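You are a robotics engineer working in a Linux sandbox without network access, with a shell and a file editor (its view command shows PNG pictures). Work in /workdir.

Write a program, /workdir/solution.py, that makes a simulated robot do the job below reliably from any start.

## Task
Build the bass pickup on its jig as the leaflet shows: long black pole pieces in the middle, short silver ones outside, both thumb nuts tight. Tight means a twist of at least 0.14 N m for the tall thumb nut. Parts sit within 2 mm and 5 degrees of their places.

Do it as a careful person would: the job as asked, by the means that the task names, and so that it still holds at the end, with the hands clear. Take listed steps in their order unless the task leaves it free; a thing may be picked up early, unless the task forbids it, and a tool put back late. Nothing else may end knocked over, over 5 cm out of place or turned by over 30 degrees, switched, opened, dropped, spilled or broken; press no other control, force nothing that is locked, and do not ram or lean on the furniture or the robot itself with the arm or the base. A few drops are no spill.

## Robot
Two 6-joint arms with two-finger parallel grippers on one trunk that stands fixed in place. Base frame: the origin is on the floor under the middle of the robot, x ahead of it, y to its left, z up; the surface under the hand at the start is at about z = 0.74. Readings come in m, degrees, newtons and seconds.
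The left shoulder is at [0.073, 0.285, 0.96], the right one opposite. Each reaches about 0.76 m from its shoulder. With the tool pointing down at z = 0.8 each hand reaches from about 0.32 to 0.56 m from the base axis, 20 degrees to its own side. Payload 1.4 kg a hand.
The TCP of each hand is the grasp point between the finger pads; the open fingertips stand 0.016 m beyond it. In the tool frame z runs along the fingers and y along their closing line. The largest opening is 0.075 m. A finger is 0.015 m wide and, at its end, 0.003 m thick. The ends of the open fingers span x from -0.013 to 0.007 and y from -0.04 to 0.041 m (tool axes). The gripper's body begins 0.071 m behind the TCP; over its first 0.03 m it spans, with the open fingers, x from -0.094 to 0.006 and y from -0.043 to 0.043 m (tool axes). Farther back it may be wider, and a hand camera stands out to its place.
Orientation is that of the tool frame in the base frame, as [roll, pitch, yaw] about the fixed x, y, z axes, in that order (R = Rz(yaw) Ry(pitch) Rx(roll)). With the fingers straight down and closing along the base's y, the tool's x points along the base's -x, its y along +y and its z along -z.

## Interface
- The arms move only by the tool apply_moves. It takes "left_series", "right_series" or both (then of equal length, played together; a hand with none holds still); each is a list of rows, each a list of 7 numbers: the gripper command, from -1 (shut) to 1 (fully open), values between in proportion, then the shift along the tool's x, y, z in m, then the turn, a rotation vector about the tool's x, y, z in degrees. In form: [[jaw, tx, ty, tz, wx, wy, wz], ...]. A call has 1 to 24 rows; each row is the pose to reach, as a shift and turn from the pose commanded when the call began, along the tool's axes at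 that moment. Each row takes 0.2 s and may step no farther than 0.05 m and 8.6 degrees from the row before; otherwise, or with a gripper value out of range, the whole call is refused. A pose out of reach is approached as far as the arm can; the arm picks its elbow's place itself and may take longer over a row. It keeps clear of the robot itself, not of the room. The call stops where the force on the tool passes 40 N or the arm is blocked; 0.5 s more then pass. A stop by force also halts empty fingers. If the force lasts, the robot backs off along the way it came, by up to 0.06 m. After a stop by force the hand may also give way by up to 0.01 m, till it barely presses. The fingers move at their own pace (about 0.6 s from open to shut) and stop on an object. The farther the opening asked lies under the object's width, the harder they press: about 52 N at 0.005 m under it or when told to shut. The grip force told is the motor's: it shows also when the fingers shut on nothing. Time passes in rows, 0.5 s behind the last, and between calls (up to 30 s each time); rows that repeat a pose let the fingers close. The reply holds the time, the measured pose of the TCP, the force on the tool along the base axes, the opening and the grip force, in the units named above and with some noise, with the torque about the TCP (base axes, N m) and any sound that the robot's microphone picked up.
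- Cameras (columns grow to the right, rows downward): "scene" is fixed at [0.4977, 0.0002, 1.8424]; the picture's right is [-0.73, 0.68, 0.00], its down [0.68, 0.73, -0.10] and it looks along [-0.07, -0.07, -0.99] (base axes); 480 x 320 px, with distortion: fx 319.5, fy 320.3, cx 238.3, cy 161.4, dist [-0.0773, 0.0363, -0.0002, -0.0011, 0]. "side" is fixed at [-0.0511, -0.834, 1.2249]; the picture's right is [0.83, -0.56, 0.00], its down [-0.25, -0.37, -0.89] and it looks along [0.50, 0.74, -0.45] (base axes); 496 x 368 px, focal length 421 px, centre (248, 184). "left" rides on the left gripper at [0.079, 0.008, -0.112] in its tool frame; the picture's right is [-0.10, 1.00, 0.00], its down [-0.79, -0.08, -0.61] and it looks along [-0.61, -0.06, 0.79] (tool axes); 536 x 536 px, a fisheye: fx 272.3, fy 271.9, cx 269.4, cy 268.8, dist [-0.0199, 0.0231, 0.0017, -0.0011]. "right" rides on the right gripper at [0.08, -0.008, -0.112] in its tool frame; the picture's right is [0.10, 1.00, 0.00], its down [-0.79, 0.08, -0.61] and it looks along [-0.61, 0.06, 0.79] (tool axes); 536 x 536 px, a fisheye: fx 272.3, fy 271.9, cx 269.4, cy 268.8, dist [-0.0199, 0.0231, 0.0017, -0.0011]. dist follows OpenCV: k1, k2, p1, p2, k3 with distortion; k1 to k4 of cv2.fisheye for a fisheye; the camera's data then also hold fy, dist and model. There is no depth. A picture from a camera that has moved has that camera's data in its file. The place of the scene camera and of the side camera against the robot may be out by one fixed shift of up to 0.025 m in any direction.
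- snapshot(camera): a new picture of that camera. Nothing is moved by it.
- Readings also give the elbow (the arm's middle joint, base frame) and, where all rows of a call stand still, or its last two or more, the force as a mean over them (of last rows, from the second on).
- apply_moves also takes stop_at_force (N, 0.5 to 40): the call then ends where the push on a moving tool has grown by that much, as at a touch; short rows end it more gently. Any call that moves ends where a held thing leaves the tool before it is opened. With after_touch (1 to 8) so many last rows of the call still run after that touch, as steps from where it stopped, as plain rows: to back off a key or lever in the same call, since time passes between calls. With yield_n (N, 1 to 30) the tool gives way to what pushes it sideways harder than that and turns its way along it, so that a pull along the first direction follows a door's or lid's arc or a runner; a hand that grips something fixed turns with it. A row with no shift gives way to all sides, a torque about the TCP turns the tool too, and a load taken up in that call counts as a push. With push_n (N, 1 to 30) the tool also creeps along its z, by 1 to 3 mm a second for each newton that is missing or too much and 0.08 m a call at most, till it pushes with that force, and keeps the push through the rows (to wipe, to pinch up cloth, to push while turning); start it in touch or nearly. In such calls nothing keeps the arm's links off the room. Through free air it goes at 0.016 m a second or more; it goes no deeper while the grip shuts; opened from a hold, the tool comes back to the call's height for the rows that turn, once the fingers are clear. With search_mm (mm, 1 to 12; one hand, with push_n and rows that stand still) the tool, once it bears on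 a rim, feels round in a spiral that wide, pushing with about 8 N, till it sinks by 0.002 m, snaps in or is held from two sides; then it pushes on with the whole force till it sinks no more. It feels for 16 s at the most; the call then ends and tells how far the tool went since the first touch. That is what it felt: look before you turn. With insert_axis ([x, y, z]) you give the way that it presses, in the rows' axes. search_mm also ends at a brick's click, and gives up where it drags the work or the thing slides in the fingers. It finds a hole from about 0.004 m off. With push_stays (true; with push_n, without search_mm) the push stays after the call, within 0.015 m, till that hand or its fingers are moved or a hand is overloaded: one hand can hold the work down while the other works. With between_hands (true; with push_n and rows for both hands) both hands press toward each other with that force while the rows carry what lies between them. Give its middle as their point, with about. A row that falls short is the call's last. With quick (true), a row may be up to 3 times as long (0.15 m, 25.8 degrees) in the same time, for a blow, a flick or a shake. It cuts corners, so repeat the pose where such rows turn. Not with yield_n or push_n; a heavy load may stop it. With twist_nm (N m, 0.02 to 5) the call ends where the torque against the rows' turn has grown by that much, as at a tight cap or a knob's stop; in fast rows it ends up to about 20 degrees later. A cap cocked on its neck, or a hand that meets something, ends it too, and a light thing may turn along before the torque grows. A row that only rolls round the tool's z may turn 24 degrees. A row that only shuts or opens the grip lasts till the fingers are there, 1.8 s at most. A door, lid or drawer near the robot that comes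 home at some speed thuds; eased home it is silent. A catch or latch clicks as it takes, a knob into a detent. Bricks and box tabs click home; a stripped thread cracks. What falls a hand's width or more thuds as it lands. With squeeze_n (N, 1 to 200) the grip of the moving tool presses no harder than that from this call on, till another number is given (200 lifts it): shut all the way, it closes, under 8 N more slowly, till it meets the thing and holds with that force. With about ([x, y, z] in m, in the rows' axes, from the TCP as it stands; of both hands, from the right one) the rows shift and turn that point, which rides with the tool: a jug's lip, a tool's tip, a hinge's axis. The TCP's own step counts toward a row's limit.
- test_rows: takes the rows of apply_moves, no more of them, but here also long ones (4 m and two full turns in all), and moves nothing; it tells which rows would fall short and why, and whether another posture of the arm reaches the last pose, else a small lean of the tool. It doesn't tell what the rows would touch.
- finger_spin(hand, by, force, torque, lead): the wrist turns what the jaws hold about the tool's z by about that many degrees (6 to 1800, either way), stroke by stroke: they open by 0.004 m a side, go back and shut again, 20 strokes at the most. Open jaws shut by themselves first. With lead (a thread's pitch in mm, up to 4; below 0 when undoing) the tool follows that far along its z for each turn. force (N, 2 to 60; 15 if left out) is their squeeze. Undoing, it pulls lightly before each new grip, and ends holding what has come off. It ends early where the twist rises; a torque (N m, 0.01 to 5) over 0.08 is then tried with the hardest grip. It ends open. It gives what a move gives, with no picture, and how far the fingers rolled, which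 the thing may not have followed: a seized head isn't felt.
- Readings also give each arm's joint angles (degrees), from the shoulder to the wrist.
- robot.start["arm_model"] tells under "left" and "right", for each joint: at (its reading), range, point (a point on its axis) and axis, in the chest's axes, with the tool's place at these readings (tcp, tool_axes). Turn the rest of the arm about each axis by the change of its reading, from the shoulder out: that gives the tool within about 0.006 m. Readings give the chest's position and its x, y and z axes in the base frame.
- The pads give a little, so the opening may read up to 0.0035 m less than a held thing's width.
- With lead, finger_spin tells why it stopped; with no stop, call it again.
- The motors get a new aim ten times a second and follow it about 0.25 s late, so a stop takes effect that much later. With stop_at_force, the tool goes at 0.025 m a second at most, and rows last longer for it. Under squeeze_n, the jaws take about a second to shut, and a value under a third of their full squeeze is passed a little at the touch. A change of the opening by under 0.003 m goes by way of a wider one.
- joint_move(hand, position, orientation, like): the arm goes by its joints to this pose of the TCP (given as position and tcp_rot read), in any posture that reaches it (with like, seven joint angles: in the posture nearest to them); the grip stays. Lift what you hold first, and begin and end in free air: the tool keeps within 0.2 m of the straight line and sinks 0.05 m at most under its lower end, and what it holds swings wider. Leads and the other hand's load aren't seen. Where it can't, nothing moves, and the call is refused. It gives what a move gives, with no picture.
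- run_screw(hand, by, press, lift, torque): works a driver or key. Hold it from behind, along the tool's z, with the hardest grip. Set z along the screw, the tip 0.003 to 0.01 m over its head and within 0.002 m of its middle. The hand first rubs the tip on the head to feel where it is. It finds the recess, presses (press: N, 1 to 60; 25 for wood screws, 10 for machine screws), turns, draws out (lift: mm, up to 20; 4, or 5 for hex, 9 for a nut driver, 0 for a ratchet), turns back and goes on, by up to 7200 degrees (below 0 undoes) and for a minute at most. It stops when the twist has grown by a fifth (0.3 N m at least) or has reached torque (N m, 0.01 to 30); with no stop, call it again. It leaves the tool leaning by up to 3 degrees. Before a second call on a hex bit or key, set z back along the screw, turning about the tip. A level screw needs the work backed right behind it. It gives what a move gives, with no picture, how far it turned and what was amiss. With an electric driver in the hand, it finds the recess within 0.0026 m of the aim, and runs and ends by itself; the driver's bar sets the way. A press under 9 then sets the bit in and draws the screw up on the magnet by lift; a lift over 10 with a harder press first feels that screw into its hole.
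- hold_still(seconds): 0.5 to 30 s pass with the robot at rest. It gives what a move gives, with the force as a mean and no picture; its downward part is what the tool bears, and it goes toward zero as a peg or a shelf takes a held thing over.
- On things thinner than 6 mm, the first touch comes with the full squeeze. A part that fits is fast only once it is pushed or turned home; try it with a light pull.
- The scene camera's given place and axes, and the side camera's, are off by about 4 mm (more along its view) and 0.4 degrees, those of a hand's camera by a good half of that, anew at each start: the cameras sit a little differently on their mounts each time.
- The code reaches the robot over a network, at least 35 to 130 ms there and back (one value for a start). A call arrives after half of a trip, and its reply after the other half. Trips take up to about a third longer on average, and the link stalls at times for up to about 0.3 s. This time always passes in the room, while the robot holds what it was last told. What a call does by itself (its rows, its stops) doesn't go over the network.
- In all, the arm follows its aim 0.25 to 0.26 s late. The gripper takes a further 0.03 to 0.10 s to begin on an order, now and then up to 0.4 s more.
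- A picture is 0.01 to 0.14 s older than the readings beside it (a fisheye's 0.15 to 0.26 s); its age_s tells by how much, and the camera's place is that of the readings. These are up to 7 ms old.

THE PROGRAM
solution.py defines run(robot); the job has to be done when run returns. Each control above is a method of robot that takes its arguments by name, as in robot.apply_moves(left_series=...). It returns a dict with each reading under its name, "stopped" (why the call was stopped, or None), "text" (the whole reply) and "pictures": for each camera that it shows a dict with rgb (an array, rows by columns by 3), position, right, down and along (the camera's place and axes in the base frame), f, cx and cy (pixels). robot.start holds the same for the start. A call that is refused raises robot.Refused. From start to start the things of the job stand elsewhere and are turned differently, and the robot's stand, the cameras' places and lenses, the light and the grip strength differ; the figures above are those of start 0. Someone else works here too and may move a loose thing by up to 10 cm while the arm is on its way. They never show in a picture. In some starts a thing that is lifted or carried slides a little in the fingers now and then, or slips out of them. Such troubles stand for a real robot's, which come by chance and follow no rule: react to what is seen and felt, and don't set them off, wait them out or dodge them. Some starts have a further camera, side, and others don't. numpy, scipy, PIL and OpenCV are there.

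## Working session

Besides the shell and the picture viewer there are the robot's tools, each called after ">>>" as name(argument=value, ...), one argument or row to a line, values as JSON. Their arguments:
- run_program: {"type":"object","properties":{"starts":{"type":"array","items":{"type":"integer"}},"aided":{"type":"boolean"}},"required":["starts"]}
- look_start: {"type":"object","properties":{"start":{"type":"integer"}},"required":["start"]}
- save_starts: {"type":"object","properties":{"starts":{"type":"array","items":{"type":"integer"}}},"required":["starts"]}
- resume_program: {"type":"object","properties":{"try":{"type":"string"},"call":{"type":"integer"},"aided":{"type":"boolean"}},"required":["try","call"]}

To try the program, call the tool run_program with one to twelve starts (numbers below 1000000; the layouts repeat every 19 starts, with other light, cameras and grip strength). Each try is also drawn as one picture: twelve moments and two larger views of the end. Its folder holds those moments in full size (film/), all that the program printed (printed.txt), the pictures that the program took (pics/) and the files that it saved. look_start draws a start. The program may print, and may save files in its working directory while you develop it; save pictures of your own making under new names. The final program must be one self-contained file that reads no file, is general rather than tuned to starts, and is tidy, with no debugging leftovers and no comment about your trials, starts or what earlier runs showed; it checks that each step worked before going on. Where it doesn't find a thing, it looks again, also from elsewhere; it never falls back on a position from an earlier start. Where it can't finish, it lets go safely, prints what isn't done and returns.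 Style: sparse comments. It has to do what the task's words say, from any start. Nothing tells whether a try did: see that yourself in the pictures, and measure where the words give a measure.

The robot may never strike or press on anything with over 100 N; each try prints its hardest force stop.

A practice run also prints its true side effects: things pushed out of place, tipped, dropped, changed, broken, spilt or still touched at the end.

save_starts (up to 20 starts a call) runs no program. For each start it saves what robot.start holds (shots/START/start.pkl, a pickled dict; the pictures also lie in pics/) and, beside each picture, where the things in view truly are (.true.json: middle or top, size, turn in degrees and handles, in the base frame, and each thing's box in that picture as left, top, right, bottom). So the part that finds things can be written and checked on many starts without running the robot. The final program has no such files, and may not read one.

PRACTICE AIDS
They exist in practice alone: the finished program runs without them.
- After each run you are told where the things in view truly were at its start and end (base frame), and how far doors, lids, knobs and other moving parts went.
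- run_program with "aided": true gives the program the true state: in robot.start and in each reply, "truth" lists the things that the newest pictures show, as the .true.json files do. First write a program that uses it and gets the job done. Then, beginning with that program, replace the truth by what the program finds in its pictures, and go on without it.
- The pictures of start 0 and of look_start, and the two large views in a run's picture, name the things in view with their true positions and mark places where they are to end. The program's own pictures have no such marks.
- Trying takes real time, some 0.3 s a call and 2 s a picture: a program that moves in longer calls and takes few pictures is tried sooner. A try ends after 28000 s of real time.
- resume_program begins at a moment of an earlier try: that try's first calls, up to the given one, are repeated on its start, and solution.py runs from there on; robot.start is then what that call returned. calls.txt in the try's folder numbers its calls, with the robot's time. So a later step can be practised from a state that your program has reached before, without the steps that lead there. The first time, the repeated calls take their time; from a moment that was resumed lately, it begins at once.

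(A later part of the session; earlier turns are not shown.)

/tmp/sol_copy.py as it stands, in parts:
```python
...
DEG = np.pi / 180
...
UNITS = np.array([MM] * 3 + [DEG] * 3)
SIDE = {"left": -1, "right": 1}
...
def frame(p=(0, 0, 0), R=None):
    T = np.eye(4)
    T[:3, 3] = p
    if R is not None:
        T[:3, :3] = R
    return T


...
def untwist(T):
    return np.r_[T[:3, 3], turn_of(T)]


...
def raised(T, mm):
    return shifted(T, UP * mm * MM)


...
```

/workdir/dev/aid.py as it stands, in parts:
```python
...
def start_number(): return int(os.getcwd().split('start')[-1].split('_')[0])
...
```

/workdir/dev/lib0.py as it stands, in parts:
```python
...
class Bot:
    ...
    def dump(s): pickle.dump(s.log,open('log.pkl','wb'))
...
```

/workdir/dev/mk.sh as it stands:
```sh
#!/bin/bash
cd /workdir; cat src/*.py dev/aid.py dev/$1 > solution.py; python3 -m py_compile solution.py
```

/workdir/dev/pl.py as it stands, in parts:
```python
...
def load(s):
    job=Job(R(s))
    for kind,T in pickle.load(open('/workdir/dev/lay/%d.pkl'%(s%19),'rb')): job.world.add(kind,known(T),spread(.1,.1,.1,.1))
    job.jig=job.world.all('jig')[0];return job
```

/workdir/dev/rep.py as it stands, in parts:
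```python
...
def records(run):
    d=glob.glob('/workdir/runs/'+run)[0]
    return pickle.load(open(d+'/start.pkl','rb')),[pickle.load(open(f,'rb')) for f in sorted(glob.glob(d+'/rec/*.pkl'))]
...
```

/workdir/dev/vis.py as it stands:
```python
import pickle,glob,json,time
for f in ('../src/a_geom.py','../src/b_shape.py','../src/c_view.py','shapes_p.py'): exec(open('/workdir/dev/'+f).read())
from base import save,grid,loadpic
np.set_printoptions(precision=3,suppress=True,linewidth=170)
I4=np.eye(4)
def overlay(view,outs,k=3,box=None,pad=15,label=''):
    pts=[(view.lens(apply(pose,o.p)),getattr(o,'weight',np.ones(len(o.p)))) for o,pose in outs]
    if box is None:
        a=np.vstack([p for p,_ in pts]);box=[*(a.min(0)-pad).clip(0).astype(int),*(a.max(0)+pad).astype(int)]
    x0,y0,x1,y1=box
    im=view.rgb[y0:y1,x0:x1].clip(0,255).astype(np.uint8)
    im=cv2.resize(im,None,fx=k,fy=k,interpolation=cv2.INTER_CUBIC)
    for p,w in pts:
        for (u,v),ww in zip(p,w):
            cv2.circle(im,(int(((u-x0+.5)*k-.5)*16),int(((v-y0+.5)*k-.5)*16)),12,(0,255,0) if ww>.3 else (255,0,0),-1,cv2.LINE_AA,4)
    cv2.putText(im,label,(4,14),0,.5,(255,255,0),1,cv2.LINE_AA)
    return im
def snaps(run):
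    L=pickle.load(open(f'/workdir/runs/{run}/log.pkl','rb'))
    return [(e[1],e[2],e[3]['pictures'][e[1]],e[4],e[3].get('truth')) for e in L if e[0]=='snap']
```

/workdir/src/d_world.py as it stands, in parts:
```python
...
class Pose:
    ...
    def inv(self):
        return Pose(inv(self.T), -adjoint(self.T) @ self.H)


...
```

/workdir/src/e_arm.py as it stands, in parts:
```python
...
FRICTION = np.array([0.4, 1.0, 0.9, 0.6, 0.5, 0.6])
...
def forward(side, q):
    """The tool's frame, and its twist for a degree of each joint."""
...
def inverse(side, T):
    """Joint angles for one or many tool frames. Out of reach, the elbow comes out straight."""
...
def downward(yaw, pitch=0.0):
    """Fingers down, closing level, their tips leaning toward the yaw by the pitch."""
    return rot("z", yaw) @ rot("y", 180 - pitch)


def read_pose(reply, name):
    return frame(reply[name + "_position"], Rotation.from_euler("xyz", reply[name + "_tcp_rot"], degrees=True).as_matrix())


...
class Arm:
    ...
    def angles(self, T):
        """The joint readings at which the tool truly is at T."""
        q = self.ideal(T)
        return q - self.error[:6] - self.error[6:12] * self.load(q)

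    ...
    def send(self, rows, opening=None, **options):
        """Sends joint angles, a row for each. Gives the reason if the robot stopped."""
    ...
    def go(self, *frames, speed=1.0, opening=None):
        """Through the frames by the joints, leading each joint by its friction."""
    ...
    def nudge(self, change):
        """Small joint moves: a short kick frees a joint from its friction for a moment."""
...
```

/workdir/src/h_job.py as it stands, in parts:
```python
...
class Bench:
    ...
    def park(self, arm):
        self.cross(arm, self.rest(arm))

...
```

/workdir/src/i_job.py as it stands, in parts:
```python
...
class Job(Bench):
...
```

```bash
cd /workdir/dev; for f in e2 e3 e4 e5 e6 e7; do echo "## $f"; cat $f.py | cut -c1-220; done; ls ../runs | sed 's/_start.*//' | sort | uniq -c | tr '\n' ' '
```

```text
## e2
def view(b,h,p,dist,yaw,pitch,up=15,tag=''):
    for pi in range(pitch,70,3):
        T=camlook(h,p,dist,down(yaw,pi),up)
        if margin(h,T)>4:break
    b.go(h,T);b.snap(h,tag)
def run(robot):
    b=Bot(robot)
    b.go('left',mk(down(0),[0.3,0.35,0.95]))
    h='right'
    b.go(h,mk(down(20,10),[0.42,-0.2,0.9]))
    J=[0.515,-0.085,0.76]
    for yaw,pitch in((0,0),(0,30),(0,50),(50,30),(-30,25)): view(b,h,J,0.18,yaw,pitch,tag='jig')
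    for yaw,pitch in((20,0),(20,35),(70,30)): view(b,h,[0.47,-0.31,0.76],0.17,yaw,pitch,tag='rack')
    for yaw,pitch in((0,0),(0,50)): view(b,h,[0.423,-0.515,0.755],0.17,yaw,pitch,tag='nut')
    for yaw,pitch in((-36,0),(-36,50),(20,40)): view(b,h,[0.69,-0.354,0.755],0.18,yaw,pitch,tag='shell')
    b.go(h,mk(down(0),[0.3,-0.35,0.95]))
    h='left'
    for yaw,pitch in((0,0),(0,35),(-60,30),(40,20)): view(b,h,[0.48,0.15,0.755],0.17,yaw,pitch,tag='tray')
    for yaw,pitch in((0,0),(0,45),(-70,20)): view(b,h,[0.464,0.296,0.75],0.17,yaw,pitch,tag='coil')
    for yaw,pitch in((-20,0),(-20,30),(-80,0),(-80,40),(-50,50)): view(b,h,[0.33,-0.014,0.76],0.18,yaw,pitch,tag='plate')
    b.go(h,mk(down(0),[0.3,0.3,0.9]))
    for j in(0,-.5,-.75,-1):
        b.go(h,b.cmd[h],jaw=j,hold=4);b.snap(h,'jaw')
    b.dump()
## e3
def run(robot):
    b=Bot(robot)
    h='right'
    b.go('left',mk(down(0),[0.3,0.35,0.95]))
    b.go(h,mk(down(20,10),[0.42,-0.2,0.9]))
    T=mk(down(20,20),[0.515,-0.085,0.80])
    b.go(h,T);b.go(h,T,hold=3)
    t0=time.time();s0=b.r['time_s']
    for ax in range(3):
        off=np.zeros(3)
        for d in [1.5]*5+[-1.5]*10+[1.5]*5:
            off[ax]+=d/1000
            b.go(h,mk(T[:3,:3],T[:3,3]+off))
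    print('real',time.time()-t0,'sim',b.r['time_s']-s0)
    b.dump()
## e4
JIG={0.5453:(0.436,-0.053),0.6951:(0.506,0.02),0.6569:(0.457,0.128)}
def run(robot):
    t0=time.time();print('T',t0)
    b=Bot(robot)
    J=np.array([*JIG[round(float(robot.start['pictures']['scene']['position'][0]),4)],0.76])
    rng=np.random.default_rng(1)
    for h in SIDE: b.go(h,mk(down(0),[0.3,-0.35*SIDE[h],0.95]))
    for h in SIDE:
        s=SIDE[h]
        b.go(h,mk(down(20*s,15),[0.42,-0.15*s,0.9]))
        for yaw in(-30,-10,10,30,50,70,90,110,100,80,60,40,20,0):
            for k in range(500):
                T=camlook(h,J+[*rng.uniform(-.03,.03,2),0],rng.uniform(.18,.25),down(yaw*s,rng.uniform(-10,40),0)@rot('x',rng.uniform(-12,12)),rng.uniform(12,25))
                if margin(h,T)>4 and T[2,3]>0.83:break
            else: continue
            b.go(h,T,hold=1);b.snap(h,'jig')
        b.go(h,mk(down(0),[0.3,-0.35*s,0.95]))
    print('T',time.time())
    b.dump()
## e5
def run(robot):
    b=Bot(robot)
    b.go('left',mk(down(0),[0.3,0.35,0.95]))
    b.go('right',mk(down(0),[0.38,-0.03,0.9]),jaw=-0.4,hold=3)
    b.snap('right','jaw')
    for yaw,pitch in((-90,45),(-60,45),(-30,45)):
        b.go('left',camlook('left',[0.39,-0.03,0.915],0.2,down(yaw,pitch),22),hold=1);b.snap('left','finger')
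    b.go('left',mk(down(0),[0.3,0.35,0.95]))
    h='right'
    for j in(1,.5,0,-.5,-.75,-1):
        b.go(h,mk(down(0),[0.25,-0.35,0.85]),jaw=j,hold=4);b.snap(h,'jaw')
    F=np.array([.5,1.2,1.2,.65,.5,.7])
    rng=np.random.default_rng(0)
    T=mk(down(20,20),[0.5,-0.085,0.82]);b.go(h,T)
    for name,amp in(('a',[1.6,-1.4,1.2,-1,.8,-.6,0]),('b',[1.6,1.6,-1.3,-1.3,1.1,1.1,-.9,-.9,.7,.7,0]),('c',[3,-2.6,2.3,-2,1.7,-1.4,1.1,-.8,0]),('d',[2,2,-1.6,-1.6,1.3,1.3,-1.1,-1.1,.9,.9,-.7,-.7,.5,.5,0])):
        for k in range(6):
            T1=mk(T[:3,:3],T[:3,3]+rng.uniform(-.008,.008,3));q=ik(h,T1)
            r=series(b,h,[fk(h,q+a*F*[1,1,-1,1,1,1]) for a in amp])
            M=pose(r,h);dbg(name,((M[:3,3]-T1[:3,3])*1e3).round(1),(ik(h,M)-q).round(2))
    b.dump()
## e6
def run(robot):
    b=Bot(robot);h='right'
    b.go('left',mk(down(0),[0.3,0.35,0.95]))
    F=np.array([.5,1.2,1.2,.65,.5,.7])
    T=mk(down(20,20),[0.47,-0.085,0.84]);b.go(h,T);q0=ik(h,T)
    mode={0.5453:0,0.6951:1,0.6569:2}[round(float(robot.start['pictures']['scene']['position'][0]),4)]
    def settle(): series(b,h,[fk(h,q0+a*F*[1,1,-1,1,1,1]) for a in [3,-2.6,2.3,-2,1.7,-1.4,1.1,-.8,0]])
    for j in range(6):
        settle();b.log.append(('mark',j))
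        e=np.eye(6)[j]*F
        if mode==0:
            for a in list(np.arange(0,2.01,.2))+list(np.arange(1.5,-1.01,-.25))+[-1,-1,-1]:
                series(b,h,[fk(h,q0+a*e)])
        elif mode==1:
            for a in [.8,1,1.2,1.4,1.6,1.8,2,2.4,-.8,-1,-1.2,-1.4,-1.6,-1.8,-2,-2.4,1.5,1.5,1.5,-1.5,-1.5,-1.5]:
                qn=q0.copy();qn[j]=ik(h,pose(b.r,h))[j]
                series(b,h,[fk(h,qn+a*e),fk(h,qn)])
        else:
            for a in [.6,-.6,.8,-.8,1,-1,1.2,-1.2,1.4,-1.4,1.7,-1.7,2,-2,3,-3,5,-5]:
                qn=q0.copy();qn[j]=ik(h,pose(b.r,h))[j]
                series(b,h,[fk(h,qn+a*e)]*2)
    b.log=[e for e in b.log if e[0]!='start']
    b.dump()
## e7
def run(robot):
    b=Bot(robot)
    y=robot.start['pictures']['scene']['f']
    tr=robot.start['truth']
    key=round(sum(t['centre'][0] for t in tr if 'spacer' in t['name']),2)
    J={4:(0.446,-0.035),6:(0.452,0.128),10:(0.503,0.025)}
    import os
    s=int(os.getcwd().split('start')[-1]);h='left' if s==6 else 'right';o='right' if s==6 else 'left'
    b.go(o,mk(down(0),[0.25,-0.4*SIDE[o],1.0]))
    T=camlook(h,[*J[s],0.76],0.17,down(60*SIDE[h],20),10);dbg(margin(h,T))
    b.go(h,shift(T,.05));b.go(h,T);q=ik(h,T)
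    F=np.array([.45,1.2,1.0,.65,.5,.7])
    for j in range(6):
        e=np.eye(6)[j];b.log.append(('mark',j))
        seq=[-F[j]-1.2]+list(np.linspace(F[j]-1.2,F[j]+.2,7))+list(np.linspace(-F[j]+.2,-F[j]-1.2,7))
        for a in seq:
            series(b,h,[fk(h,q+a*e)]*3);b.snap(h,'jig')
        series(b,h,[fk(h,q+F[j]*e)]*2)
    b.dump()
def shift(T,z):
    T=T.copy();T[2,3]+=z;return T
      1 002       1 003       1 004       1 005       1 006       3 007       1 008       3 009       3 010       2 011       3 012      12 013       9 014       6 015 
```

```bash
cd /workdir/runs; tail -qn1 015_*/dbg.txt; cd ../dev; cat > x5.py <<'EOF'
@guarded
def run(robot):
    job = Job(robot); rng = np.random.default_rng(start_number())
    for arm in job.arms[::-1]: job.park(arm)
    arm = job.arms[start_number() % 2]; log = []
    T = frame((0.47, 0.02, 0.83), downward(20 * arm.side + 10, 15)); arm.go(raised(T, 60), T); q0 = arm.angles(T)
    def rec(tag, cmd): log.append((tag, np.array(cmd), arm.q.copy()))
    for mode, (dist, rows) in enumerate(((1.0, 3), (1.0, 1), (2.0, 6))):
        d = rng.choice([-1, 1], 6); d[1] = 1
        for i in range(14):
            q = q0 + (rng.normal(size=6) * 0.15 if i >= 6 else 0)
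            a, b = q - d * (FRICTION * 1.3 + dist), q + d * FRICTION
            arm.send([a, a, *np.linspace(q + d * (FRICTION - dist), b, rows + 1)[1:], b, b, q]); rec(('ilc', mode, tuple(d)), q)
    for step in (0.06, 0.12, 0.25):
        d = rng.choice([-1, 1], 6); d[1] = 1
        a, b = q0 - d * (FRICTION * 1.3 + 1), q0 + d * FRICTION
        arm.send([a, a, *np.linspace(q0 + d * (FRICTION - 1), b, 4)[1:], b, b]); rec(('creep', step, tuple(d)), b)
        for i in range(12):
            b = b + d * step; arm.send([b, b]); rec(('creep', step, tuple(d)), b)
    arm.go(raised(T, 30), T)
    for i in range(60):
        c = rng.uniform(0.04, 0.4, 6) * rng.choice([-1, 1], 6) * (rng.random(6) < 0.6); c = np.where(np.abs(arm.q - q0) > 0.7, np.abs(c) * np.sign(q0 - arm.q), c)
        before = arm.q.copy(), arm.error[12:18].copy(), arm.friction.copy(); arm.nudge(c); log.append((('nudge',), c, arm.q.copy(), *before))
    pickle.dump(log, open('log.pkl', 'wb'))
EOF
./mk.sh x5.py
```

```text
 333 cpu 108.84 real 1155.48
 631 cpu 198.6 real 2690.78
 556 cpu 183.6 real 2458.36
 293 cpu 100.44 real 1077.96
 297 cpu 123.0 real 1051.67
 312 cpu 152.15 real 1014.17
```

>>> run_program(
  starts=[0,3,6],
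  aided=true,
)

```text
start 0: the program ran to its end; ended at 237 s after 145 calls; force stops 0; side effects: none; picture: runs/016_start0/film.png
truly, at the start (base frame, m): pickup base plate middle [0.33, -0.014, 0.757], turned 71.0 degrees; ferrite bar middle [0.607, -0.028, 0.743], turned -126.0 degrees; maple spacer middle [0.462, 0.18, 0.757], turned 3.0 degrees; pickup coil middle [0.328, 0.077, 0.746], turned -64.0 degrees; maple spacer middle [0.466, 0.116, 0.757], turned 3.0 degrees; pickup coil middle [0.464, 0.296, 0.746], turned -90.0 degrees; short pole piece middle [0.405, -0.171, 0.752], turned -15.0 degrees; long pole piece middle [0.44, -0.298, 0.759], turned -69.0 degrees; long pole piece middle [0.461, -0.354, 0.759], turned -69.0 degrees; short pole piece middle [0.45, -0.326, 0.757], turned -69.0 degrees; short pole piece middle [0.472, -0.286, 0.757], turned -69.0 degrees; long pole piece middle [0.461, -0.258, 0.759], turned -69.0 degrees; long pole piece middle [0.482, -0.314, 0.759], turned -69.0 degrees; short pole piece middle [0.493, -0.342, 0.757], turned -69.0 degrees; pickup shell middle [0.69, -0.354, 0.751], turned 54.0 degrees; tall thumb nut middle [0.423, -0.515, 0.754], turned -147.0 degrees
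truly, at the end (base frame, m): pickup base plate middle [0.33, -0.014, 0.757], turned 71.0 degrees; ferrite bar middle [0.607, -0.028, 0.743], turned -126.0 degrees; maple spacer middle [0.462, 0.18, 0.757], turned 3.0 degrees; pickup coil middle [0.328, 0.077, 0.746], turned -64.0 degrees; maple spacer middle [0.466, 0.116, 0.757], turned 3.0 degrees; pickup coil middle [0.464, 0.296, 0.746], turned -90.0 degrees; short pole piece middle [0.405, -0.171, 0.752], turned -15.0 degrees; long pole piece middle [0.44, -0.298, 0.759], turned -69.0 degrees; long pole piece middle [0.461, -0.354, 0.759], turned -69.0 degrees; short pole piece middle [0.45, -0.326, 0.757], turned -69.0 degrees; short pole piece middle [0.472, -0.286, 0.757], turned -69.0 degrees; long pole piece middle [0.461, -0.258, 0.759], turned -69.0 degrees; long pole piece middle [0.482, -0.314, 0.759], turned -69.0 degrees; short pole piece middle [0.493, -0.342, 0.757], turned -69.0 degrees; pickup shell middle [0.69, -0.354, 0.751], turned 54.0 degrees; tall thumb nut middle [0.423, -0.515, 0.754], turned -147.0 degrees

start 3: the program ran to its end; ended at 238 s after 145 calls; force stops 0; side effects: none; picture: runs/016_start3/film.png
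truly, at the start (base frame, m): pickup base plate middle [0.433, 0.447, 0.749], turned 55.0 degrees; ferrite bar middle [0.566, 0.537, 0.743], turned -127.0 degrees; maple spacer middle [0.537, 0.405, 0.757], turned -2.0 degrees; pickup coil middle [0.416, 0.12, 0.746], turned -8.0 degrees; maple spacer middle [0.535, 0.34, 0.757], turned -2.0 degrees; pickup coil middle [0.662, 0.195, 0.746], turned 62.0 degrees; short pole piece middle [0.425, -0.005, 0.757], turned -70.0 degrees; long pole piece middle [0.435, -0.033, 0.759], turned -70.0 degrees; long pole piece middle [0.456, -0.089, 0.759], turned -70.0 degrees; short pole piece middle [0.446, -0.061, 0.757], turned -70.0 degrees; short pole piece middle [0.467, -0.021, 0.757], turned -70.0 degrees; long pole piece middle [0.457, 0.007, 0.759], turned -70.0 degrees; long pole piece middle [0.477, -0.049, 0.759], turned -70.0 degrees; short pole piece middle [0.488, -0.078, 0.757], turned -70.0 degrees; pickup shell middle [0.641, 0.03, 0.751], turned 93.0 degrees; tall thumb nut middle [0.509, -0.225, 0.754], turned -174.0 degrees
truly, at the end (base frame, m): pickup base plate middle [0.433, 0.447, 0.749], turned 55.0 degrees; ferrite bar middle [0.566, 0.537, 0.743], turned -127.0 degrees; maple spacer middle [0.537, 0.405, 0.757], turned -2.0 degrees; pickup coil middle [0.416, 0.12, 0.746], turned -8.0 degrees; maple spacer middle [0.535, 0.34, 0.757], turned -2.0 degrees; pickup coil middle [0.662, 0.195, 0.746], turned 62.0 degrees; short pole piece middle [0.425, -0.005, 0.757], turned -70.0 degrees; long pole piece middle [0.435, -0.033, 0.759], turned -70.0 degrees; long pole piece middle [0.456, -0.089, 0.759], turned -70.0 degrees; short pole piece middle [0.446, -0.061, 0.757], turned -70.0 degrees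; short pole piece middle [0.467, -0.021, 0.757], turned -70.0 degrees; long pole piece middle [0.457, 0.007, 0.759], turned -70.0 degrees; long pole piece middle [0.477, -0.049, 0.759], turned -70.0 degrees; short pole piece middle [0.488, -0.078, 0.757], turned -70.0 degrees; pickup shell middle [0.641, 0.03, 0.751], turned 93.0 degrees; tall thumb nut middle [0.509, -0.225, 0.754], turned -174.0 degrees

start 6: the program ran to its end; ended at 238 s after 145 calls; force stops 0; side effects: none; picture: runs/016_start6/film.png
truly, at the start (base frame, m): pickup base plate middle [0.337, 0.252, 0.749], turned -39.0 degrees; ferrite bar middle [0.351, 0.084, 0.743], turned 75.0 degrees; maple spacer middle [0.451, 0.329, 0.757], turned 6.0 degrees; pickup coil middle [0.516, 0.427, 0.746], turned 151.0 degrees; maple spacer middle [0.457, 0.264, 0.757], turned 6.0 degrees; pickup coil middle [0.643, 0.476, 0.746], turned 22.0 degrees; short pole piece middle [0.309, -0.024, 0.757], turned -89.0 degrees; long pole piece middle [0.309, -0.054, 0.759], turned -89.0 degrees; long pole piece middle [0.311, -0.114, 0.759], turned -89.0 degrees; short pole piece middle [0.31, -0.084, 0.757], turned -89.0 degrees; short pole piece middle [0.343, -0.053, 0.757], turned -89.0 degrees; long pole piece middle [0.343, -0.023, 0.759], turned -89.0 degrees; long pole piece middle [0.344, -0.083, 0.759], turned -89.0 degrees; short pole piece middle [0.345, -0.113, 0.757], turned -89.0 degrees; pickup shell middle [0.537, -0.174, 0.751], turned -122.0 degrees; tall thumb nut middle [0.291, -0.205, 0.754], turned -128.0 degrees
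truly, at the end (base frame, m): pickup base plate middle [0.337, 0.252, 0.749], turned -39.0 degrees; ferrite bar middle [0.351, 0.084, 0.743], turned 75.0 degrees; maple spacer middle [0.451, 0.329, 0.757], turned 6.0 degrees; pickup coil middle [0.516, 0.427, 0.746], turned 151.0 degrees; maple spacer middle [0.457, 0.264, 0.757], turned 6.0 degrees; pickup coil middle [0.643, 0.476, 0.746], turned 22.0 degrees; short pole piece middle [0.309, -0.024, 0.757], turned -89.0 degrees; long pole piece middle [0.309, -0.054, 0.759], turned -89.0 degrees; long pole piece middle [0.311, -0.114, 0.759], turned -89.0 degrees; short pole piece middle [0.31, -0.084, 0.757], turned -89.0 degrees; short pole piece middle [0.343, -0.053, 0.757], turned -89.0 degrees; long pole piece middle [0.343, -0.023, 0.759], turned -89.0 degrees; long pole piece middle [0.344, -0.083, 0.759], turned -89.0 degrees; short pole piece middle [0.345, -0.113, 0.757], turned -89.0 degrees; pickup shell middle [0.537, -0.174, 0.751], turned -122.0 degrees; tall thumb nut middle [0.291, -0.205, 0.754], turned -128.0 degrees
```

```bash
cd /workdir/dev; tail -qn1 ../runs/016*/dbg.txt; cat > o11.py <<'EOF'
import pickle,numpy as np,glob
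np.set_printoptions(precision=2,suppress=True,linewidth=170)
N=[]
for f in sorted(glob.glob('/workdir/runs/016*/log.pkl')):
    L=pickle.load(open(f,'rb'));print(f[14:24])
    for mode in range(3):
        R=[l for l in L if l[0][:2]==('ilc',mode)];d=np.array(R[0][0][2]);e=np.array([l[2]-l[1] for l in R])*d
        print(' ilc',mode,'mean',e[1:].mean(0),'sd same',e[1:6].std(0,ddof=1),'sd var',e[6:].std(0,ddof=1))
    for step in (.06,.12,.25):
        R=[l for l in L if l[0][:2]==('creep',step)];d=np.array(R[0][0][2]);q=np.array([l[2] for l in R])*d;c=np.array([l[1] for l in R])*d
        print(' creep',step,'lag',(c-q)[3:].mean(0),'sd',(c-q)[3:].std(0), 'J1',np.diff(q[:,0]).round(2) if step<.2 else '')
    N+=[l for l in L if l[0]==('nudge',)]
for j in range(6):
    c=np.array([l[1][j] for l in N]);m=np.array([l[2][j]-l[3][j] for l in N]);b=np.array([l[4][j] for l in N]);B=[.16,.04,.02,.02,.08,.1][j]
    want=c+np.clip(np.sign(c)*B+b,-2*B,2*B)*(c!=0)
    print(j,'idle',m[c==0].std().round(3),[(round(float(((m-want)*np.sign(c))[k].mean()),2),round(float(((m-want)*np.sign(c))[k].std()),2)) for k in [(abs(want)>lo)&(abs(want)<=hi) for lo,hi in ((0,.15),(.15,.3),(.3,.55),(.55,1))] if k.sum()>2])
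EOF
python3 o11.py
```

```text
 145 cpu 4.13 real 258.41
 145 cpu 4.02 real 262.6
 145 cpu 3.89 real 263.0
016_start0
 ilc 0 mean [0.05 0.15 0.45 0.07 0.09 0.08] sd same [0.05 0.17 0.33 0.29 0.06 0.06] sd var [0.07 0.22 0.4  0.22 0.08 0.07]
 ilc 1 mean [0.05 0.13 0.32 0.24 0.13 0.09] sd same [0.09 0.17 0.22 0.12 0.1  0.09] sd var [0.1  0.21 0.28 0.22 0.08 0.1 ]
 ilc 2 mean [ 0.01  0.02  0.1   0.09 -0.    0.09] sd same [0.06 0.09 0.1  0.15 0.04 0.02] sd var [0.04 0.15 0.23 0.17 0.06 0.08]
 creep 0.06 lag [0.13 0.71 0.27 0.31 0.44 0.08] sd [0.04 0.14 0.14 0.15 0.14 0.04] J1 [ 0.    0.06  0.06  0.02  0.07  0.11  0.08  0.    0.15  0.08 -0.02  0.02]
 creep 0.12 lag [ 0.33  0.57 -0.04  0.61  0.48  0.5 ] sd [0.04 0.14 0.22 0.17 0.09 0.13] J1 [0.11 0.09 0.06 0.22 0.13 0.11 0.11 0.19 0.02 0.2  0.1  0.07]
 creep 0.25 lag [0.24 0.7  0.4  0.27 0.27 0.23] sd [0.06 0.2  0.32 0.24 0.11 0.14] J1 
016_start3
 ilc 0 mean [0.04 0.18 0.2  0.   0.03 0.16] sd same [0.08 0.35 0.58 0.15 0.11 0.2 ] sd var [0.07 0.22 0.34 0.2  0.07 0.13]
 ilc 1 mean [0.05 0.01 0.38 0.04 0.07 0.1 ] sd same [0.05 0.24 0.32 0.31 0.09 0.07] sd var [0.07 0.29 0.51 0.41 0.11 0.1 ]
 ilc 2 mean [ 0.03  0.18 -0.1   0.27  0.03  0.17] sd same [0.09 0.27 0.44 0.22 0.04 0.09] sd var [0.06 0.29 0.72 0.27 0.11 0.09]
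 creep 0.06 lag [ 0.25  0.15 -0.56  0.62  0.45  0.42] sd [0.04 0.1  0.25 0.24 0.1  0.1 ] J1 [0.06 0.02 0.03 0.09 0.02 0.13 0.11 0.01 0.08 0.07 0.09 0.07]
 creep 0.12 lag [ 0.3   0.97  0.83 -0.18  0.34  0.32] sd [0.05 0.25 0.44 0.26 0.14 0.07] J1 [0.06 0.04 0.12 0.08 0.22 0.04 0.06 0.28 0.11 0.09 0.11 0.16]
 creep 0.25 lag [ 0.28  0.95 -0.44  0.67  0.55  0.43] sd [0.07 0.13 0.27 0.18 0.07 0.1 ] J1 
016_start6
 ilc 0 mean [-0.04  0.05  0.35 -0.05  0.02  0.06] sd same [0.06 0.34 0.51 0.28 0.07 0.14] sd var [0.09 0.32 0.45 0.33 0.09 0.08]
 ilc 1 mean [ 0.09 -0.19  0.13  0.12 -0.01  0.08] sd same [0.15 0.58 0.72 0.38 0.11 0.2 ] sd var [0.1  0.27 0.55 0.33 0.07 0.12]
 ilc 2 mean [-0.01  0.1   0.32  0.18 -0.03  0.14] sd same [0.07 0.1  0.3  0.16 0.05 0.06] sd var [0.14 0.11 0.66 0.34 0.09 0.12]
 creep 0.06 lag [ 0.16  0.78 -0.07  0.05  0.27  0.44] sd [0.05 0.13 0.13 0.2  0.12 0.12] J1 [ 0.03  0.01 -0.01 -0.01  0.2   0.07  0.01  0.04  0.01  0.13  0.14  0.02]
 creep 0.12 lag [0.15 0.78 0.45 0.19 0.29 0.35] sd [0.05 0.13 0.28 0.2  0.08 0.13] J1 [0.01 0.2  0.01 0.27 0.14 0.09 0.14 0.06 0.19 0.17 0.01 0.14]
 creep 0.25 lag [0.23 0.79 0.17 0.16 0.44 0.37] sd [0.09 0.17 0.29 0.22 0.14 0.05] J1 
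0 idle 0.059 [(-0.03, 0.08), (0.05, 0.1), (0.05, 0.09), (-0.1, 0.08)]
1 idle 0.045 [(-0.06, 0.09), (-0.05, 0.17), (0.02, 0.23)]
2 idle 0.264 [(0.04, 0.4), (-0.0, 0.46), (-0.02, 0.47)]
3 idle 0.288 [(0.04, 0.28), (0.04, 0.27), (0.05, 0.34)]
4 idle 0.039 [(-0.04, 0.07), (0.03, 0.1), (0.11, 0.1)]
5 idle 0.042 [(0.05, 0.11), (0.01, 0.13), (0.12, 0.12), (-0.03, 0.15)]
```

```bash
cd /workdir/dev; cat > o12.py <<'EOF'
import pickle,numpy as np,glob
np.set_printoptions(precision=2,suppress=True,linewidth=170)
f=sorted(glob.glob('/workdir/runs/016*/log.pkl'))[1]
L=pickle.load(open(f,'rb'))
R=[l for l in L if l[0][:2]==('ilc',2)];print(R[0][0][2])
for l in R[:8]: print(l[2]-l[1])
R=[l for l in L if l[0][:2]==('creep',.06)];print(R[0][0][2])
for l in R: print(l[2]-R[0][1])
print()
for l in [l for l in L if l[0]==('nudge',)][:22]: print(l[1],l[2]-l[3])
EOF
python3 o12.py
```

```text
(np.int64(1), np.int64(1), np.int64(-1), np.int64(-1), np.int64(-1), np.int64(1))
[-0.02  0.16 -0.36 -0.16  0.04  0.04]
[ 0.03 -0.    0.22 -0.07  0.    0.13]
[ 0.11 -0.21  0.23 -0.39  0.    0.15]
[ 0.14  0.28 -0.27 -0.08 -0.01  0.28]
[ 0.07  0.27 -0.59  0.01  0.01  0.19]
[-0.09  0.47  0.5  -0.5  -0.08  0.02]
[ 0.09  0.41 -1.06  0.21 -0.1   0.23]
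[-0.04  0.24 -0.22 -0.1  -0.21  0.19]
(np.int64(1), np.int64(1), np.int64(-1), np.int64(-1), np.int64(1), np.int64(1))
[-0.25 -1.09  1.03  0.24 -0.31 -0.52]
[-0.19 -0.85  0.72  0.24 -0.3  -0.44]
[-0.16 -0.54  0.13  0.23 -0.33 -0.44]
[-0.14 -0.05 -0.61  0.32 -0.31 -0.43]
[-0.05  0.29 -1.12  0.38 -0.28 -0.34]
[-0.03  0.26 -1.07  0.35 -0.09 -0.08]
[ 0.1   0.28 -1.09  0.32 -0.03  0.03]
[ 0.21  0.28 -1.09  0.32 -0.03  0.08]
[ 0.22  0.29 -1.08  0.32 -0.03  0.09]
[ 0.3   0.31 -1.07  0.31 -0.01  0.18]
[ 0.36  0.51 -1.36  0.35  0.01  0.26]
[ 0.46  0.42 -0.88 -0.44  0.39  0.24]
[ 0.53  0.44 -0.75 -0.54  0.38  0.23]

[-0.   -0.04  0.06 -0.   -0.35 -0.  ] [-0.01 -0.16  0.85 -0.43 -0.56  0.1 ]
[-0.   -0.1  -0.   -0.   -0.    0.39] [-0.05  0.05 -0.08  0.1  -0.06  0.71]
[ 0.   -0.   -0.   -0.28 -0.26 -0.  ] [-0.01 -0.08  0.29 -1.02 -0.48  0.08]
[-0.07  0.   -0.36  0.39  0.   -0.  ] [-0.39  0.04  0.33 -0.14 -0.02  0.01]
[ 0.04 -0.   -0.    0.    0.24 -0.  ] [ 0.51 -0.1   0.38 -0.24  0.64 -0.09]
[-0.    0.11 -0.    0.3   0.31 -0.2 ] [ 0.08  0.05  0.49  0.52  0.4  -0.58]
[ 0.   -0.11 -0.    0.04 -0.   -0.4 ] [ 0.1  -0.01  0.13 -0.03 -0.02 -0.54]
[-0.   -0.33 -0.    0.22 -0.26  0.24] [ 0.02 -0.14  0.38  0.02 -0.71  0.61]
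[ 0.    0.39 -0.    0.    0.   -0.  ] [ 0.01  0.04  0.65 -0.37 -0.02  0.01]
[-0.24  0.12 -0.11  0.4   0.   -0.29] [-0.33  0.01  0.69 -0.11 -0.06 -0.6 ]
[ 0.   -0.06 -0.38  0.    0.3   0.  ] [ 0.11 -0.14  0.18 -0.42  0.53 -0.  ]
[-0.19 -0.   -0.    0.27 -0.06  0.13] [-0.31  0.06  0.34  0.3  -0.25  0.4 ]
[-0.    0.26 -0.3   0.    0.   -0.33] [ 0.02  0.56 -0.15 -0.39  0.01 -0.78]
[ 0.39 -0.   -0.19  0.    0.14  0.25] [ 0.55 -0.08  0.72 -0.9   0.22  0.36]
[-0.3  -0.15 -0.    0.    0.    0.05] [-0.4   0.    0.12 -0.19  0.01  0.2 ]
[ 0.23 -0.39 -0.23  0.07 -0.07  0.  ] [ 0.83 -0.11 -0.49  0.24 -0.11  0.01]
[ 0.09 -0.11 -0.3   0.18 -0.   -0.  ] [ 0.09 -0.04 -0.72  0.18 -0.06 -0.02]
[-0.13 -0.27 -0.06  0.06  0.   -0.08] [-0.33 -0.34 -0.1  -0.05  0.07 -0.07]
[ 0.19 -0.   -0.    0.29  0.18  0.22] [0.56 0.04 0.19 0.71 0.18 0.34]
[-0.17  0.33 -0.    0.24  0.07  0.33] [-0.49  0.6   0.41 -0.09  0.01  0.37]
[-0.   -0.25 -0.05  0.    0.   -0.17] [ 0.04 -0.14 -0.4  -0.11 -0.   -0.38]
[ 0.   -0.08 -0.22  0.13  0.36  0.  ] [-0.07 -0.02 -0.13 -0.22  0.4   0.05]
```

```bash
cd /workdir/dev; cat > x5.py <<'EOF'
@guarded
def run(robot):
    job = Job(robot); rng = np.random.default_rng(start_number())
    for arm in job.arms[::-1]: job.park(arm)
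    arm = job.arms[start_number() % 2]; log = []
    T = frame((0.47, 0.02, 0.83), downward(20 * arm.side + 10, 15)); arm.go(raised(T, 60), T); q0 = arm.angles(T)
    def rec(tag):
        R = arm.T[:3, :3]; w = np.r_[R.T @ arm.reply[arm.name + '_force'], R.T @ arm.reply[arm.name + '_moment']]
        log.append((tag, arm.sent - q0, arm.q - q0, arm.J.T @ w / DEG, arm.reply['time_s']))
    for i in range(8): arm.send([arm.sent] * 3); rec('still')
    for i in range(8): arm.send([arm.q] * 3); rec('relax')
    d = np.array([1, 1, -1, -1, 1, 1.0])
    a, b = q0 - d * (FRICTION * 1.3 + 1), q0 + d * FRICTION
    arm.send([a, a, *np.linspace(q0 + d * (FRICTION - 1), b, 4)[1:], b, b]); rec('lead')
    for i in range(8): arm.send([b] * 3); rec('lead')
    for i in range(10):
        b = b + d * 0.06; arm.send([b] * 3); rec('creep')
    for j in (1, 2, 3):
        b = arm.q.copy(); arm.send([b] * 3); rec('relax')
        for s in [0.25] * 8 + [-0.25] * 16:
            b = b + np.eye(6)[j] * s; arm.send([b] * 3); rec('j%d' % j)
    pickle.dump(log, open('log.pkl', 'wb'))
EOF
./mk.sh x5.py
```

```text
(no output)
```

>>> run_program(
  starts=[3],
  aided=true,
)

```text
start 3: the program ran to its end; ended at 145 s after 113 calls; force stops 0; side effects: none; picture: runs/017_start3/film.png
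truly, at the start (base frame, m): pickup base plate middle [0.433, 0.447, 0.749], turned 55.0 degrees; ferrite bar middle [0.566, 0.537, 0.743], turned -127.0 degrees; maple spacer middle [0.537, 0.405, 0.757], turned -2.0 degrees; pickup coil middle [0.416, 0.12, 0.746], turned -8.0 degrees; maple spacer middle [0.535, 0.34, 0.757], turned -2.0 degrees; pickup coil middle [0.662, 0.195, 0.746], turned 62.0 degrees; short pole piece middle [0.425, -0.005, 0.757], turned -70.0 degrees; long pole piece middle [0.435, -0.033, 0.759], turned -70.0 degrees; long pole piece middle [0.456, -0.089, 0.759], turned -70.0 degrees; short pole piece middle [0.446, -0.061, 0.757], turned -70.0 degrees; short pole piece middle [0.467, -0.021, 0.757], turned -70.0 degrees; long pole piece middle [0.457, 0.007, 0.759], turned -70.0 degrees; long pole piece middle [0.477, -0.049, 0.759], turned -70.0 degrees; short pole piece middle [0.488, -0.078, 0.757], turned -70.0 degrees; pickup shell middle [0.641, 0.03, 0.751], turned 93.0 degrees; tall thumb nut middle [0.509, -0.225, 0.754], turned -174.0 degrees
truly, at the end (base frame, m): pickup base plate middle [0.433, 0.447, 0.749], turned 55.0 degrees; ferrite bar middle [0.566, 0.537, 0.743], turned -127.0 degrees; maple spacer middle [0.537, 0.405, 0.757], turned -2.0 degrees; pickup coil middle [0.416, 0.12, 0.746], turned -8.0 degrees; maple spacer middle [0.535, 0.34, 0.757], turned -2.0 degrees; pickup coil middle [0.662, 0.195, 0.746], turned 62.0 degrees; short pole piece middle [0.425, -0.005, 0.757], turned -70.0 degrees; long pole piece middle [0.435, -0.033, 0.759], turned -70.0 degrees; long pole piece middle [0.456, -0.089, 0.759], turned -70.0 degrees; short pole piece middle [0.446, -0.061, 0.757], turned -70.0 degrees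; short pole piece middle [0.467, -0.021, 0.757], turned -70.0 degrees; long pole piece middle [0.457, 0.007, 0.759], turned -70.0 degrees; long pole piece middle [0.477, -0.049, 0.759], turned -70.0 degrees; short pole piece middle [0.488, -0.078, 0.757], turned -70.0 degrees; pickup shell middle [0.641, 0.03, 0.751], turned 93.0 degrees; tall thumb nut middle [0.509, -0.225, 0.754], turned -174.0 degrees
```

```bash
cd /workdir/dev; python3 - <<'EOF'
import pickle,numpy as np
L=pickle.load(open('/workdir/runs/017_start3/log.pkl','rb'))
f=lambda v:' '.join('%5.2f'%x for x in v)
for i,(t,s,q,tau,tm) in enumerate(L):
    if i<36 or t!='j1' and i%1==0 and i<86: print('%-5s'%t,f(s[1:4]),'|',f(q[:5]),'|',f(tau[:5]))
EOF
```

```text
still  0.00  0.00  0.00 |  0.09 -0.07  0.04  0.16 -0.11 | -0.02  0.23  0.17  0.07  0.03
still  0.00  0.00  0.00 |  0.09 -0.07  0.04  0.16 -0.11 | -0.14  0.59  0.53  0.29  0.05
still  0.00  0.00  0.00 |  0.08 -0.08  0.03  0.16 -0.11 | -0.37  0.60  0.59  0.34  0.15
still  0.00  0.00  0.00 |  0.08 -0.08  0.03  0.16 -0.11 | -0.10  0.63  0.53  0.27  0.04
still  0.00  0.00  0.00 |  0.09 -0.08  0.02  0.16 -0.11 |  0.10 -0.54 -0.26  0.01 -0.07
still  0.00  0.00  0.00 |  0.08 -0.05 -0.04  0.18 -0.11 |  0.18 -0.33 -0.08  0.11 -0.06
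still  0.00  0.00  0.00 |  0.08 -0.05 -0.04  0.18 -0.11 |  0.17 -0.12  0.07  0.16 -0.07
still  0.00  0.00  0.00 |  0.08 -0.06 -0.04  0.19 -0.11 | -0.07  0.52  0.56  0.36  0.06
relax -0.06 -0.04  0.19 |  0.08 -0.04 -0.07  0.23 -0.16 | -0.35  0.02 -0.03 -0.05  0.11
relax -0.04 -0.07  0.23 |  0.08 -0.04 -0.07  0.23 -0.16 | -0.06  0.30  0.39  0.30 -0.02
relax -0.04 -0.07  0.23 |  0.08 -0.03 -0.09  0.21 -0.16 | -0.06 -0.65 -0.28  0.07  0.06
relax -0.03 -0.09  0.21 |  0.08 -0.04 -0.09  0.22 -0.16 | -0.25  0.18  0.02 -0.07  0.07
relax -0.04 -0.09  0.22 |  0.08 -0.04 -0.09  0.22 -0.16 |  0.26  0.16  0.16  0.11 -0.10
relax -0.04 -0.09  0.22 |  0.08 -0.04 -0.09  0.22 -0.16 |  0.78 -0.43 -0.20  0.03 -0.29
relax -0.04 -0.09  0.22 |  0.08 -0.04 -0.09  0.22 -0.16 |  0.02  0.02 -0.04 -0.09  0.00
relax -0.04 -0.09  0.22 |  0.08 -0.04 -0.09  0.22 -0.16 | -0.01 -0.00 -0.02 -0.02 -0.01
lead   1.00 -0.90 -0.60 |  0.20  0.65 -1.20 -0.18  0.07 |  0.07 -0.29 -0.14  0.01 -0.02
lead   1.00 -0.90 -0.60 |  0.20  0.65 -1.20 -0.18  0.07 | -0.02 -0.16 -0.05  0.02  0.00
lead   1.00 -0.90 -0.60 |  0.20  0.66 -1.20 -0.18  0.07 | -0.04 -0.26 -0.11  0.04  0.01
lead   1.00 -0.90 -0.60 |  0.21  0.66 -1.19 -0.18  0.07 | -0.03 -0.02  0.24  0.32  0.02
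lead   1.00 -0.90 -0.60 |  0.21  0.67 -1.19 -0.19  0.07 | -0.25  0.31  0.38  0.29  0.09
lead   1.00 -0.90 -0.60 |  0.21  0.67 -1.19 -0.19  0.07 | -0.14 -0.02 -0.03 -0.03  0.02
lead   1.00 -0.90 -0.60 |  0.21  0.66 -1.16 -0.23  0.07 | -0.40  0.07  0.17  0.18  0.13
lead   1.00 -0.90 -0.60 |  0.22  0.66 -1.15 -0.23  0.07 | -0.22 -0.56 -0.19  0.13  0.06
lead   1.00 -0.90 -0.60 |  0.23  0.66 -1.15 -0.23  0.11 | -0.48 -0.99 -0.56 -0.05  0.13
creep  1.06 -0.96 -0.66 |  0.26  0.64 -1.10 -0.30  0.09 |  0.08 -0.46 -0.36 -0.15 -0.05
creep  1.12 -1.02 -0.72 |  0.26  0.69 -1.17 -0.29  0.09 |  0.15  0.26  0.52  0.50 -0.06
creep  1.18 -1.08 -0.78 |  0.26  0.69 -1.17 -0.29  0.08 | -0.17 -0.20  0.05  0.19  0.07
creep  1.24 -1.14 -0.84 |  0.32  0.76 -1.24 -0.22  0.12 |  0.10  0.66  0.97  0.80 -0.02
creep  1.30 -1.20 -0.90 |  0.33  0.76 -1.25 -0.22  0.11 |  0.28  0.50  0.56  0.39 -0.10
creep  1.36 -1.26 -0.96 |  0.45  0.74 -1.20 -0.78  0.47 | -0.15  0.11  0.19  0.18  0.06
creep  1.42 -1.32 -1.02 |  0.58  0.75 -1.18 -0.77  0.52 |  0.32 -0.49 -0.09  0.20 -0.09
creep  1.48 -1.38 -1.08 |  0.62  0.88 -1.25 -0.75  0.51 | -0.30  0.55  0.71  0.55  0.06
creep  1.54 -1.44 -1.14 |  0.63  0.88 -1.26 -0.76  0.50 |  0.47  0.36  0.49  0.40 -0.16
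creep  1.60 -1.50 -1.20 |  0.69  0.88 -1.26 -0.76  0.51 | -0.39  0.45  0.58  0.45  0.11
relax  0.88 -1.26 -0.76 |  0.61  0.86 -1.27 -0.75  0.40 | -0.26  0.34  0.23  0.08  0.10
relax  0.39 -1.86 -0.34 |  0.64  0.44 -1.87 -0.34  0.41 | -0.22  0.01  0.01 -0.02  0.10
j2     0.39 -1.61 -0.34 |  0.66  0.48 -1.47 -0.56  0.44 | -0.30 -0.41 -0.30 -0.12  0.12
j2     0.39 -1.36 -0.34 |  0.67  0.38 -1.15 -0.66  0.43 | -0.19 -0.63 -0.61 -0.36  0.07
j2     0.39 -1.11 -0.34 |  0.62  0.44 -1.18 -0.17  0.39 | -0.44  0.36  0.49  0.39  0.13
j2     0.39 -0.86 -0.34 |  0.70  0.40 -1.12 -0.22  0.44 | -0.07 -0.43 -0.35 -0.17  0.07
j2     0.39 -0.61 -0.34 |  0.63  0.41 -0.35 -0.45  0.41 |  0.47  0.04  0.12  0.12 -0.14
j2     0.39 -0.36 -0.34 |  0.59  0.40 -0.34 -0.44  0.40 |  0.39  0.22  0.18  0.08 -0.09
j2     0.39 -0.11 -0.34 |  0.64  0.36  0.21 -0.68  0.44 |  0.06 -0.40 -0.50 -0.38 -0.03
j2     0.39  0.14 -0.34 |  0.61  0.40  0.23 -0.18  0.43 | -0.03  0.73  0.84  0.60  0.01
j2     0.39 -0.11 -0.34 |  0.58  0.40 -0.60  0.11  0.42 | -0.13 -0.41 -0.43 -0.29  0.04
j2     0.39 -0.36 -0.34 |  0.67  0.40 -0.65 -0.26  0.51 | -0.44 -0.43 -0.50 -0.36  0.15
j2     0.39 -0.61 -0.34 |  0.63  0.43 -0.71 -0.19  0.41 | -0.27  0.38  0.42  0.27  0.08
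j2     0.39 -0.86 -0.34 |  0.62  0.39 -1.39  0.09  0.44 |  0.27 -0.72 -0.85 -0.59 -0.09
j2     0.39 -1.11 -0.34 |  0.66  0.50 -1.66  0.33  0.44 |  0.03  0.18  0.61  0.66  0.02
j2     0.39 -1.36 -0.34 |  0.72  0.46 -1.59  0.11  0.49 |  0.12  0.10  0.40  0.46 -0.03
j2     0.39 -1.61 -0.34 |  0.68  0.43 -1.60 -0.28  0.43 |  0.32 -0.40 -0.25 -0.07 -0.11
j2     0.39 -1.86 -0.34 |  0.62  0.51 -2.17  0.08  0.38 | -0.17  0.42  0.74  0.67  0.06
j2     0.39 -2.11 -0.34 |  0.72  0.52 -2.50  0.13  0.51 | -0.50  0.64  0.70  0.48  0.14
j2     0.39 -2.36 -0.34 |  0.67  0.55 -2.82 -0.11  0.46 | -0.15  0.04  0.12  0.12  0.06
j2     0.39 -2.61 -0.34 |  0.68  0.58 -3.47  0.33  0.42 |  0.06  0.13  0.61  0.70 -0.01
j2     0.39 -2.86 -0.34 |  0.73  0.54 -3.90  0.44  0.49 | -0.09 -0.55 -0.49 -0.26  0.07
j2     0.39 -3.11 -0.34 |  0.68  0.63 -4.05  0.53  0.50 | -0.40 -0.12  0.49  0.71  0.14
j2     0.39 -3.36 -0.34 |  0.69  0.54 -3.91  0.10  0.48 |  0.29 -0.57 -0.56 -0.36 -0.08
j2     0.39 -3.61 -0.34 |  0.69  0.56 -4.61  0.52  0.44 |  0.05 -0.15 -0.25 -0.23 -0.01
j2     0.39 -3.86 -0.34 |  0.67  0.66 -4.78  0.53  0.50 |  0.23  0.99  1.41  1.20 -0.09
relax  0.66 -4.78  0.53 |  0.56  0.61 -4.85  0.44  0.42 | -0.08  0.50  0.41  0.21  0.05
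```

```bash
cd /workdir/dev; cat > o13.py <<'EOF'
from rep import *
E=[];X=[]
for s in (0,1,2,3,5):
    start,rec=records('013_start%d'%s)
    for name,r in rec:
        if name=='snapshot':continue
        for h in SIDE:
            q=np.array(r[h+'_joint angles'])[[0,1,3,4,5,6]];T=read_pose(r,h)
            E.append(inverse(SIDE[h],T)-q);X.append(untwist(inv(forward(SIDE[h],q)[0])@T)/UNITS)
E=np.array(E);X=np.array(X);print(len(E),np.median(E,0),1.48*np.median(abs(E-np.median(E,0)),0),X.mean(0),X.std(0))
print(r['text'])
EOF
python3 o13.py; cat o7.py | head -50 | cut -c1-200
```

```text
182 [ 0.    0.   -0.01 -0.    0.01 -0.  ] [0.04 0.06 0.07 0.05 0.05 0.04] [-0.    0.01 -0.01  0.    0.    0.  ] [0.23 0.2  0.2  0.05 0.05 0.05]
taken
from vis import *
import lib0
from scipy.optimize import least_squares
D=pickle.load(open('jigposes.pkl','rb'))
R0=lib0.R0
def fk(h,q):
    s=SIDE[h]
    T=frame((.06,-.3*s,.96),rot('z',s*q[0]))@frame((.02,0,0),rot('y',q[1]))@frame((0,0,.264),rot('y',q[2]-90))@frame((.245,0,.06),rot('y',q[3]))@frame((.074,0,0),rot('z',-s*(q[4]-90))@rot('x',s*q[5]))
    return T@frame((.1663,0,-.044),R0)
for run in('007_start4','007_start10','007_start6'):
    rows=[d for d in D if d[0]==run]
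    for h in SIDE:
        X=[]
        for _,hh,r,Tc,P in rows:
            if hh!=h:continue
            M=lib0.pose(r,h);q=lib0.ik(h,M)
            if q is None: q=np.array(r[h+'_joint angles'])[[0,1,3,4,5,6]]
            X.append((q,M,inv(M)@Tc,P))
        J0=X[0][1]@X[0][2]@X[0][3];J0=frame((*J0[:2,3],TABLE),rot('z',90))
        def res(x,mode):
            out=[];Jw=frame(J0[:3,3]+[x[0],x[1],0],rot('z',90+x[2]))
            for q,M,C,P in X:
                P=P.copy();P[:3,3]*=1+x[3]*.01
                if mode=='joint':Tt=fk(h,q+x[4:10])@twist(np.r_[x[10:13]*MM,x[13:16]*DEG])
                else: Tt=M@twist(np.r_[x[10:13]*MM,x[13:16]*DEG])
                E=Jw@inv(P)@inv(C)
                out.append(np.r_[(E[:3,3]-Tt[:3,3])/MM,turn_of(E@inv(Tt))/DEG*3])
            return np.r_[np.concatenate(out),x[4:10]/5,x[10:13]/5,x[13:16]/3,x[2]]
        for mode in('tool','joint'):
            s=least_squares(res,np.zeros(16),args=(mode,),x_scale=np.r_[.001,.001,np.ones(14)]);R=s.fun[:-13].reshape(-1,6)/[1,1,1,3,3,3]
            print(run,h,mode,'jig',(J0[:2,3]+s.x[:2]).round(4),s.x[2].round(2),'scale',s.x[3].round(2),'q',s.x[4:10].round(1),'tool',s.x[10:].round(1),'rms',R.std(0).round(2))
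print()
for run,xy,h in(('007_start4',(.450,-.032),'left'),('007_start4',(.450,-.032),'right'),('007_start10',(.504,.024),'left')):
    prev=None
    for _,hh,r,Tc,P in [d for d in D if d[0]==run and d[1]==h]:
        M=lib0.pose(r,h);q=lib0.ik(h,M);P=P.copy();P[:3,3]*=.993
        E=frame((*xy,TABLE),rot('z',90))@inv(P)@inv(inv(M)@Tc)
        s=least_squares(lambda x:turn_of(fk(h,q+np.r_[0,0,0,x])@inv(E)),np.zeros(3))
        print(h,q.round(0),'dq',(q-prev).round(0) if prev is not None else'','|',s.x.round(1),((E[:3,3]-fk(h,q+np.r_[0,0,0,s.x])[:3,3])/MM).round(1),((E[:3,3]-M[:3,3])/MM).round(1));prev=q
    print()
```

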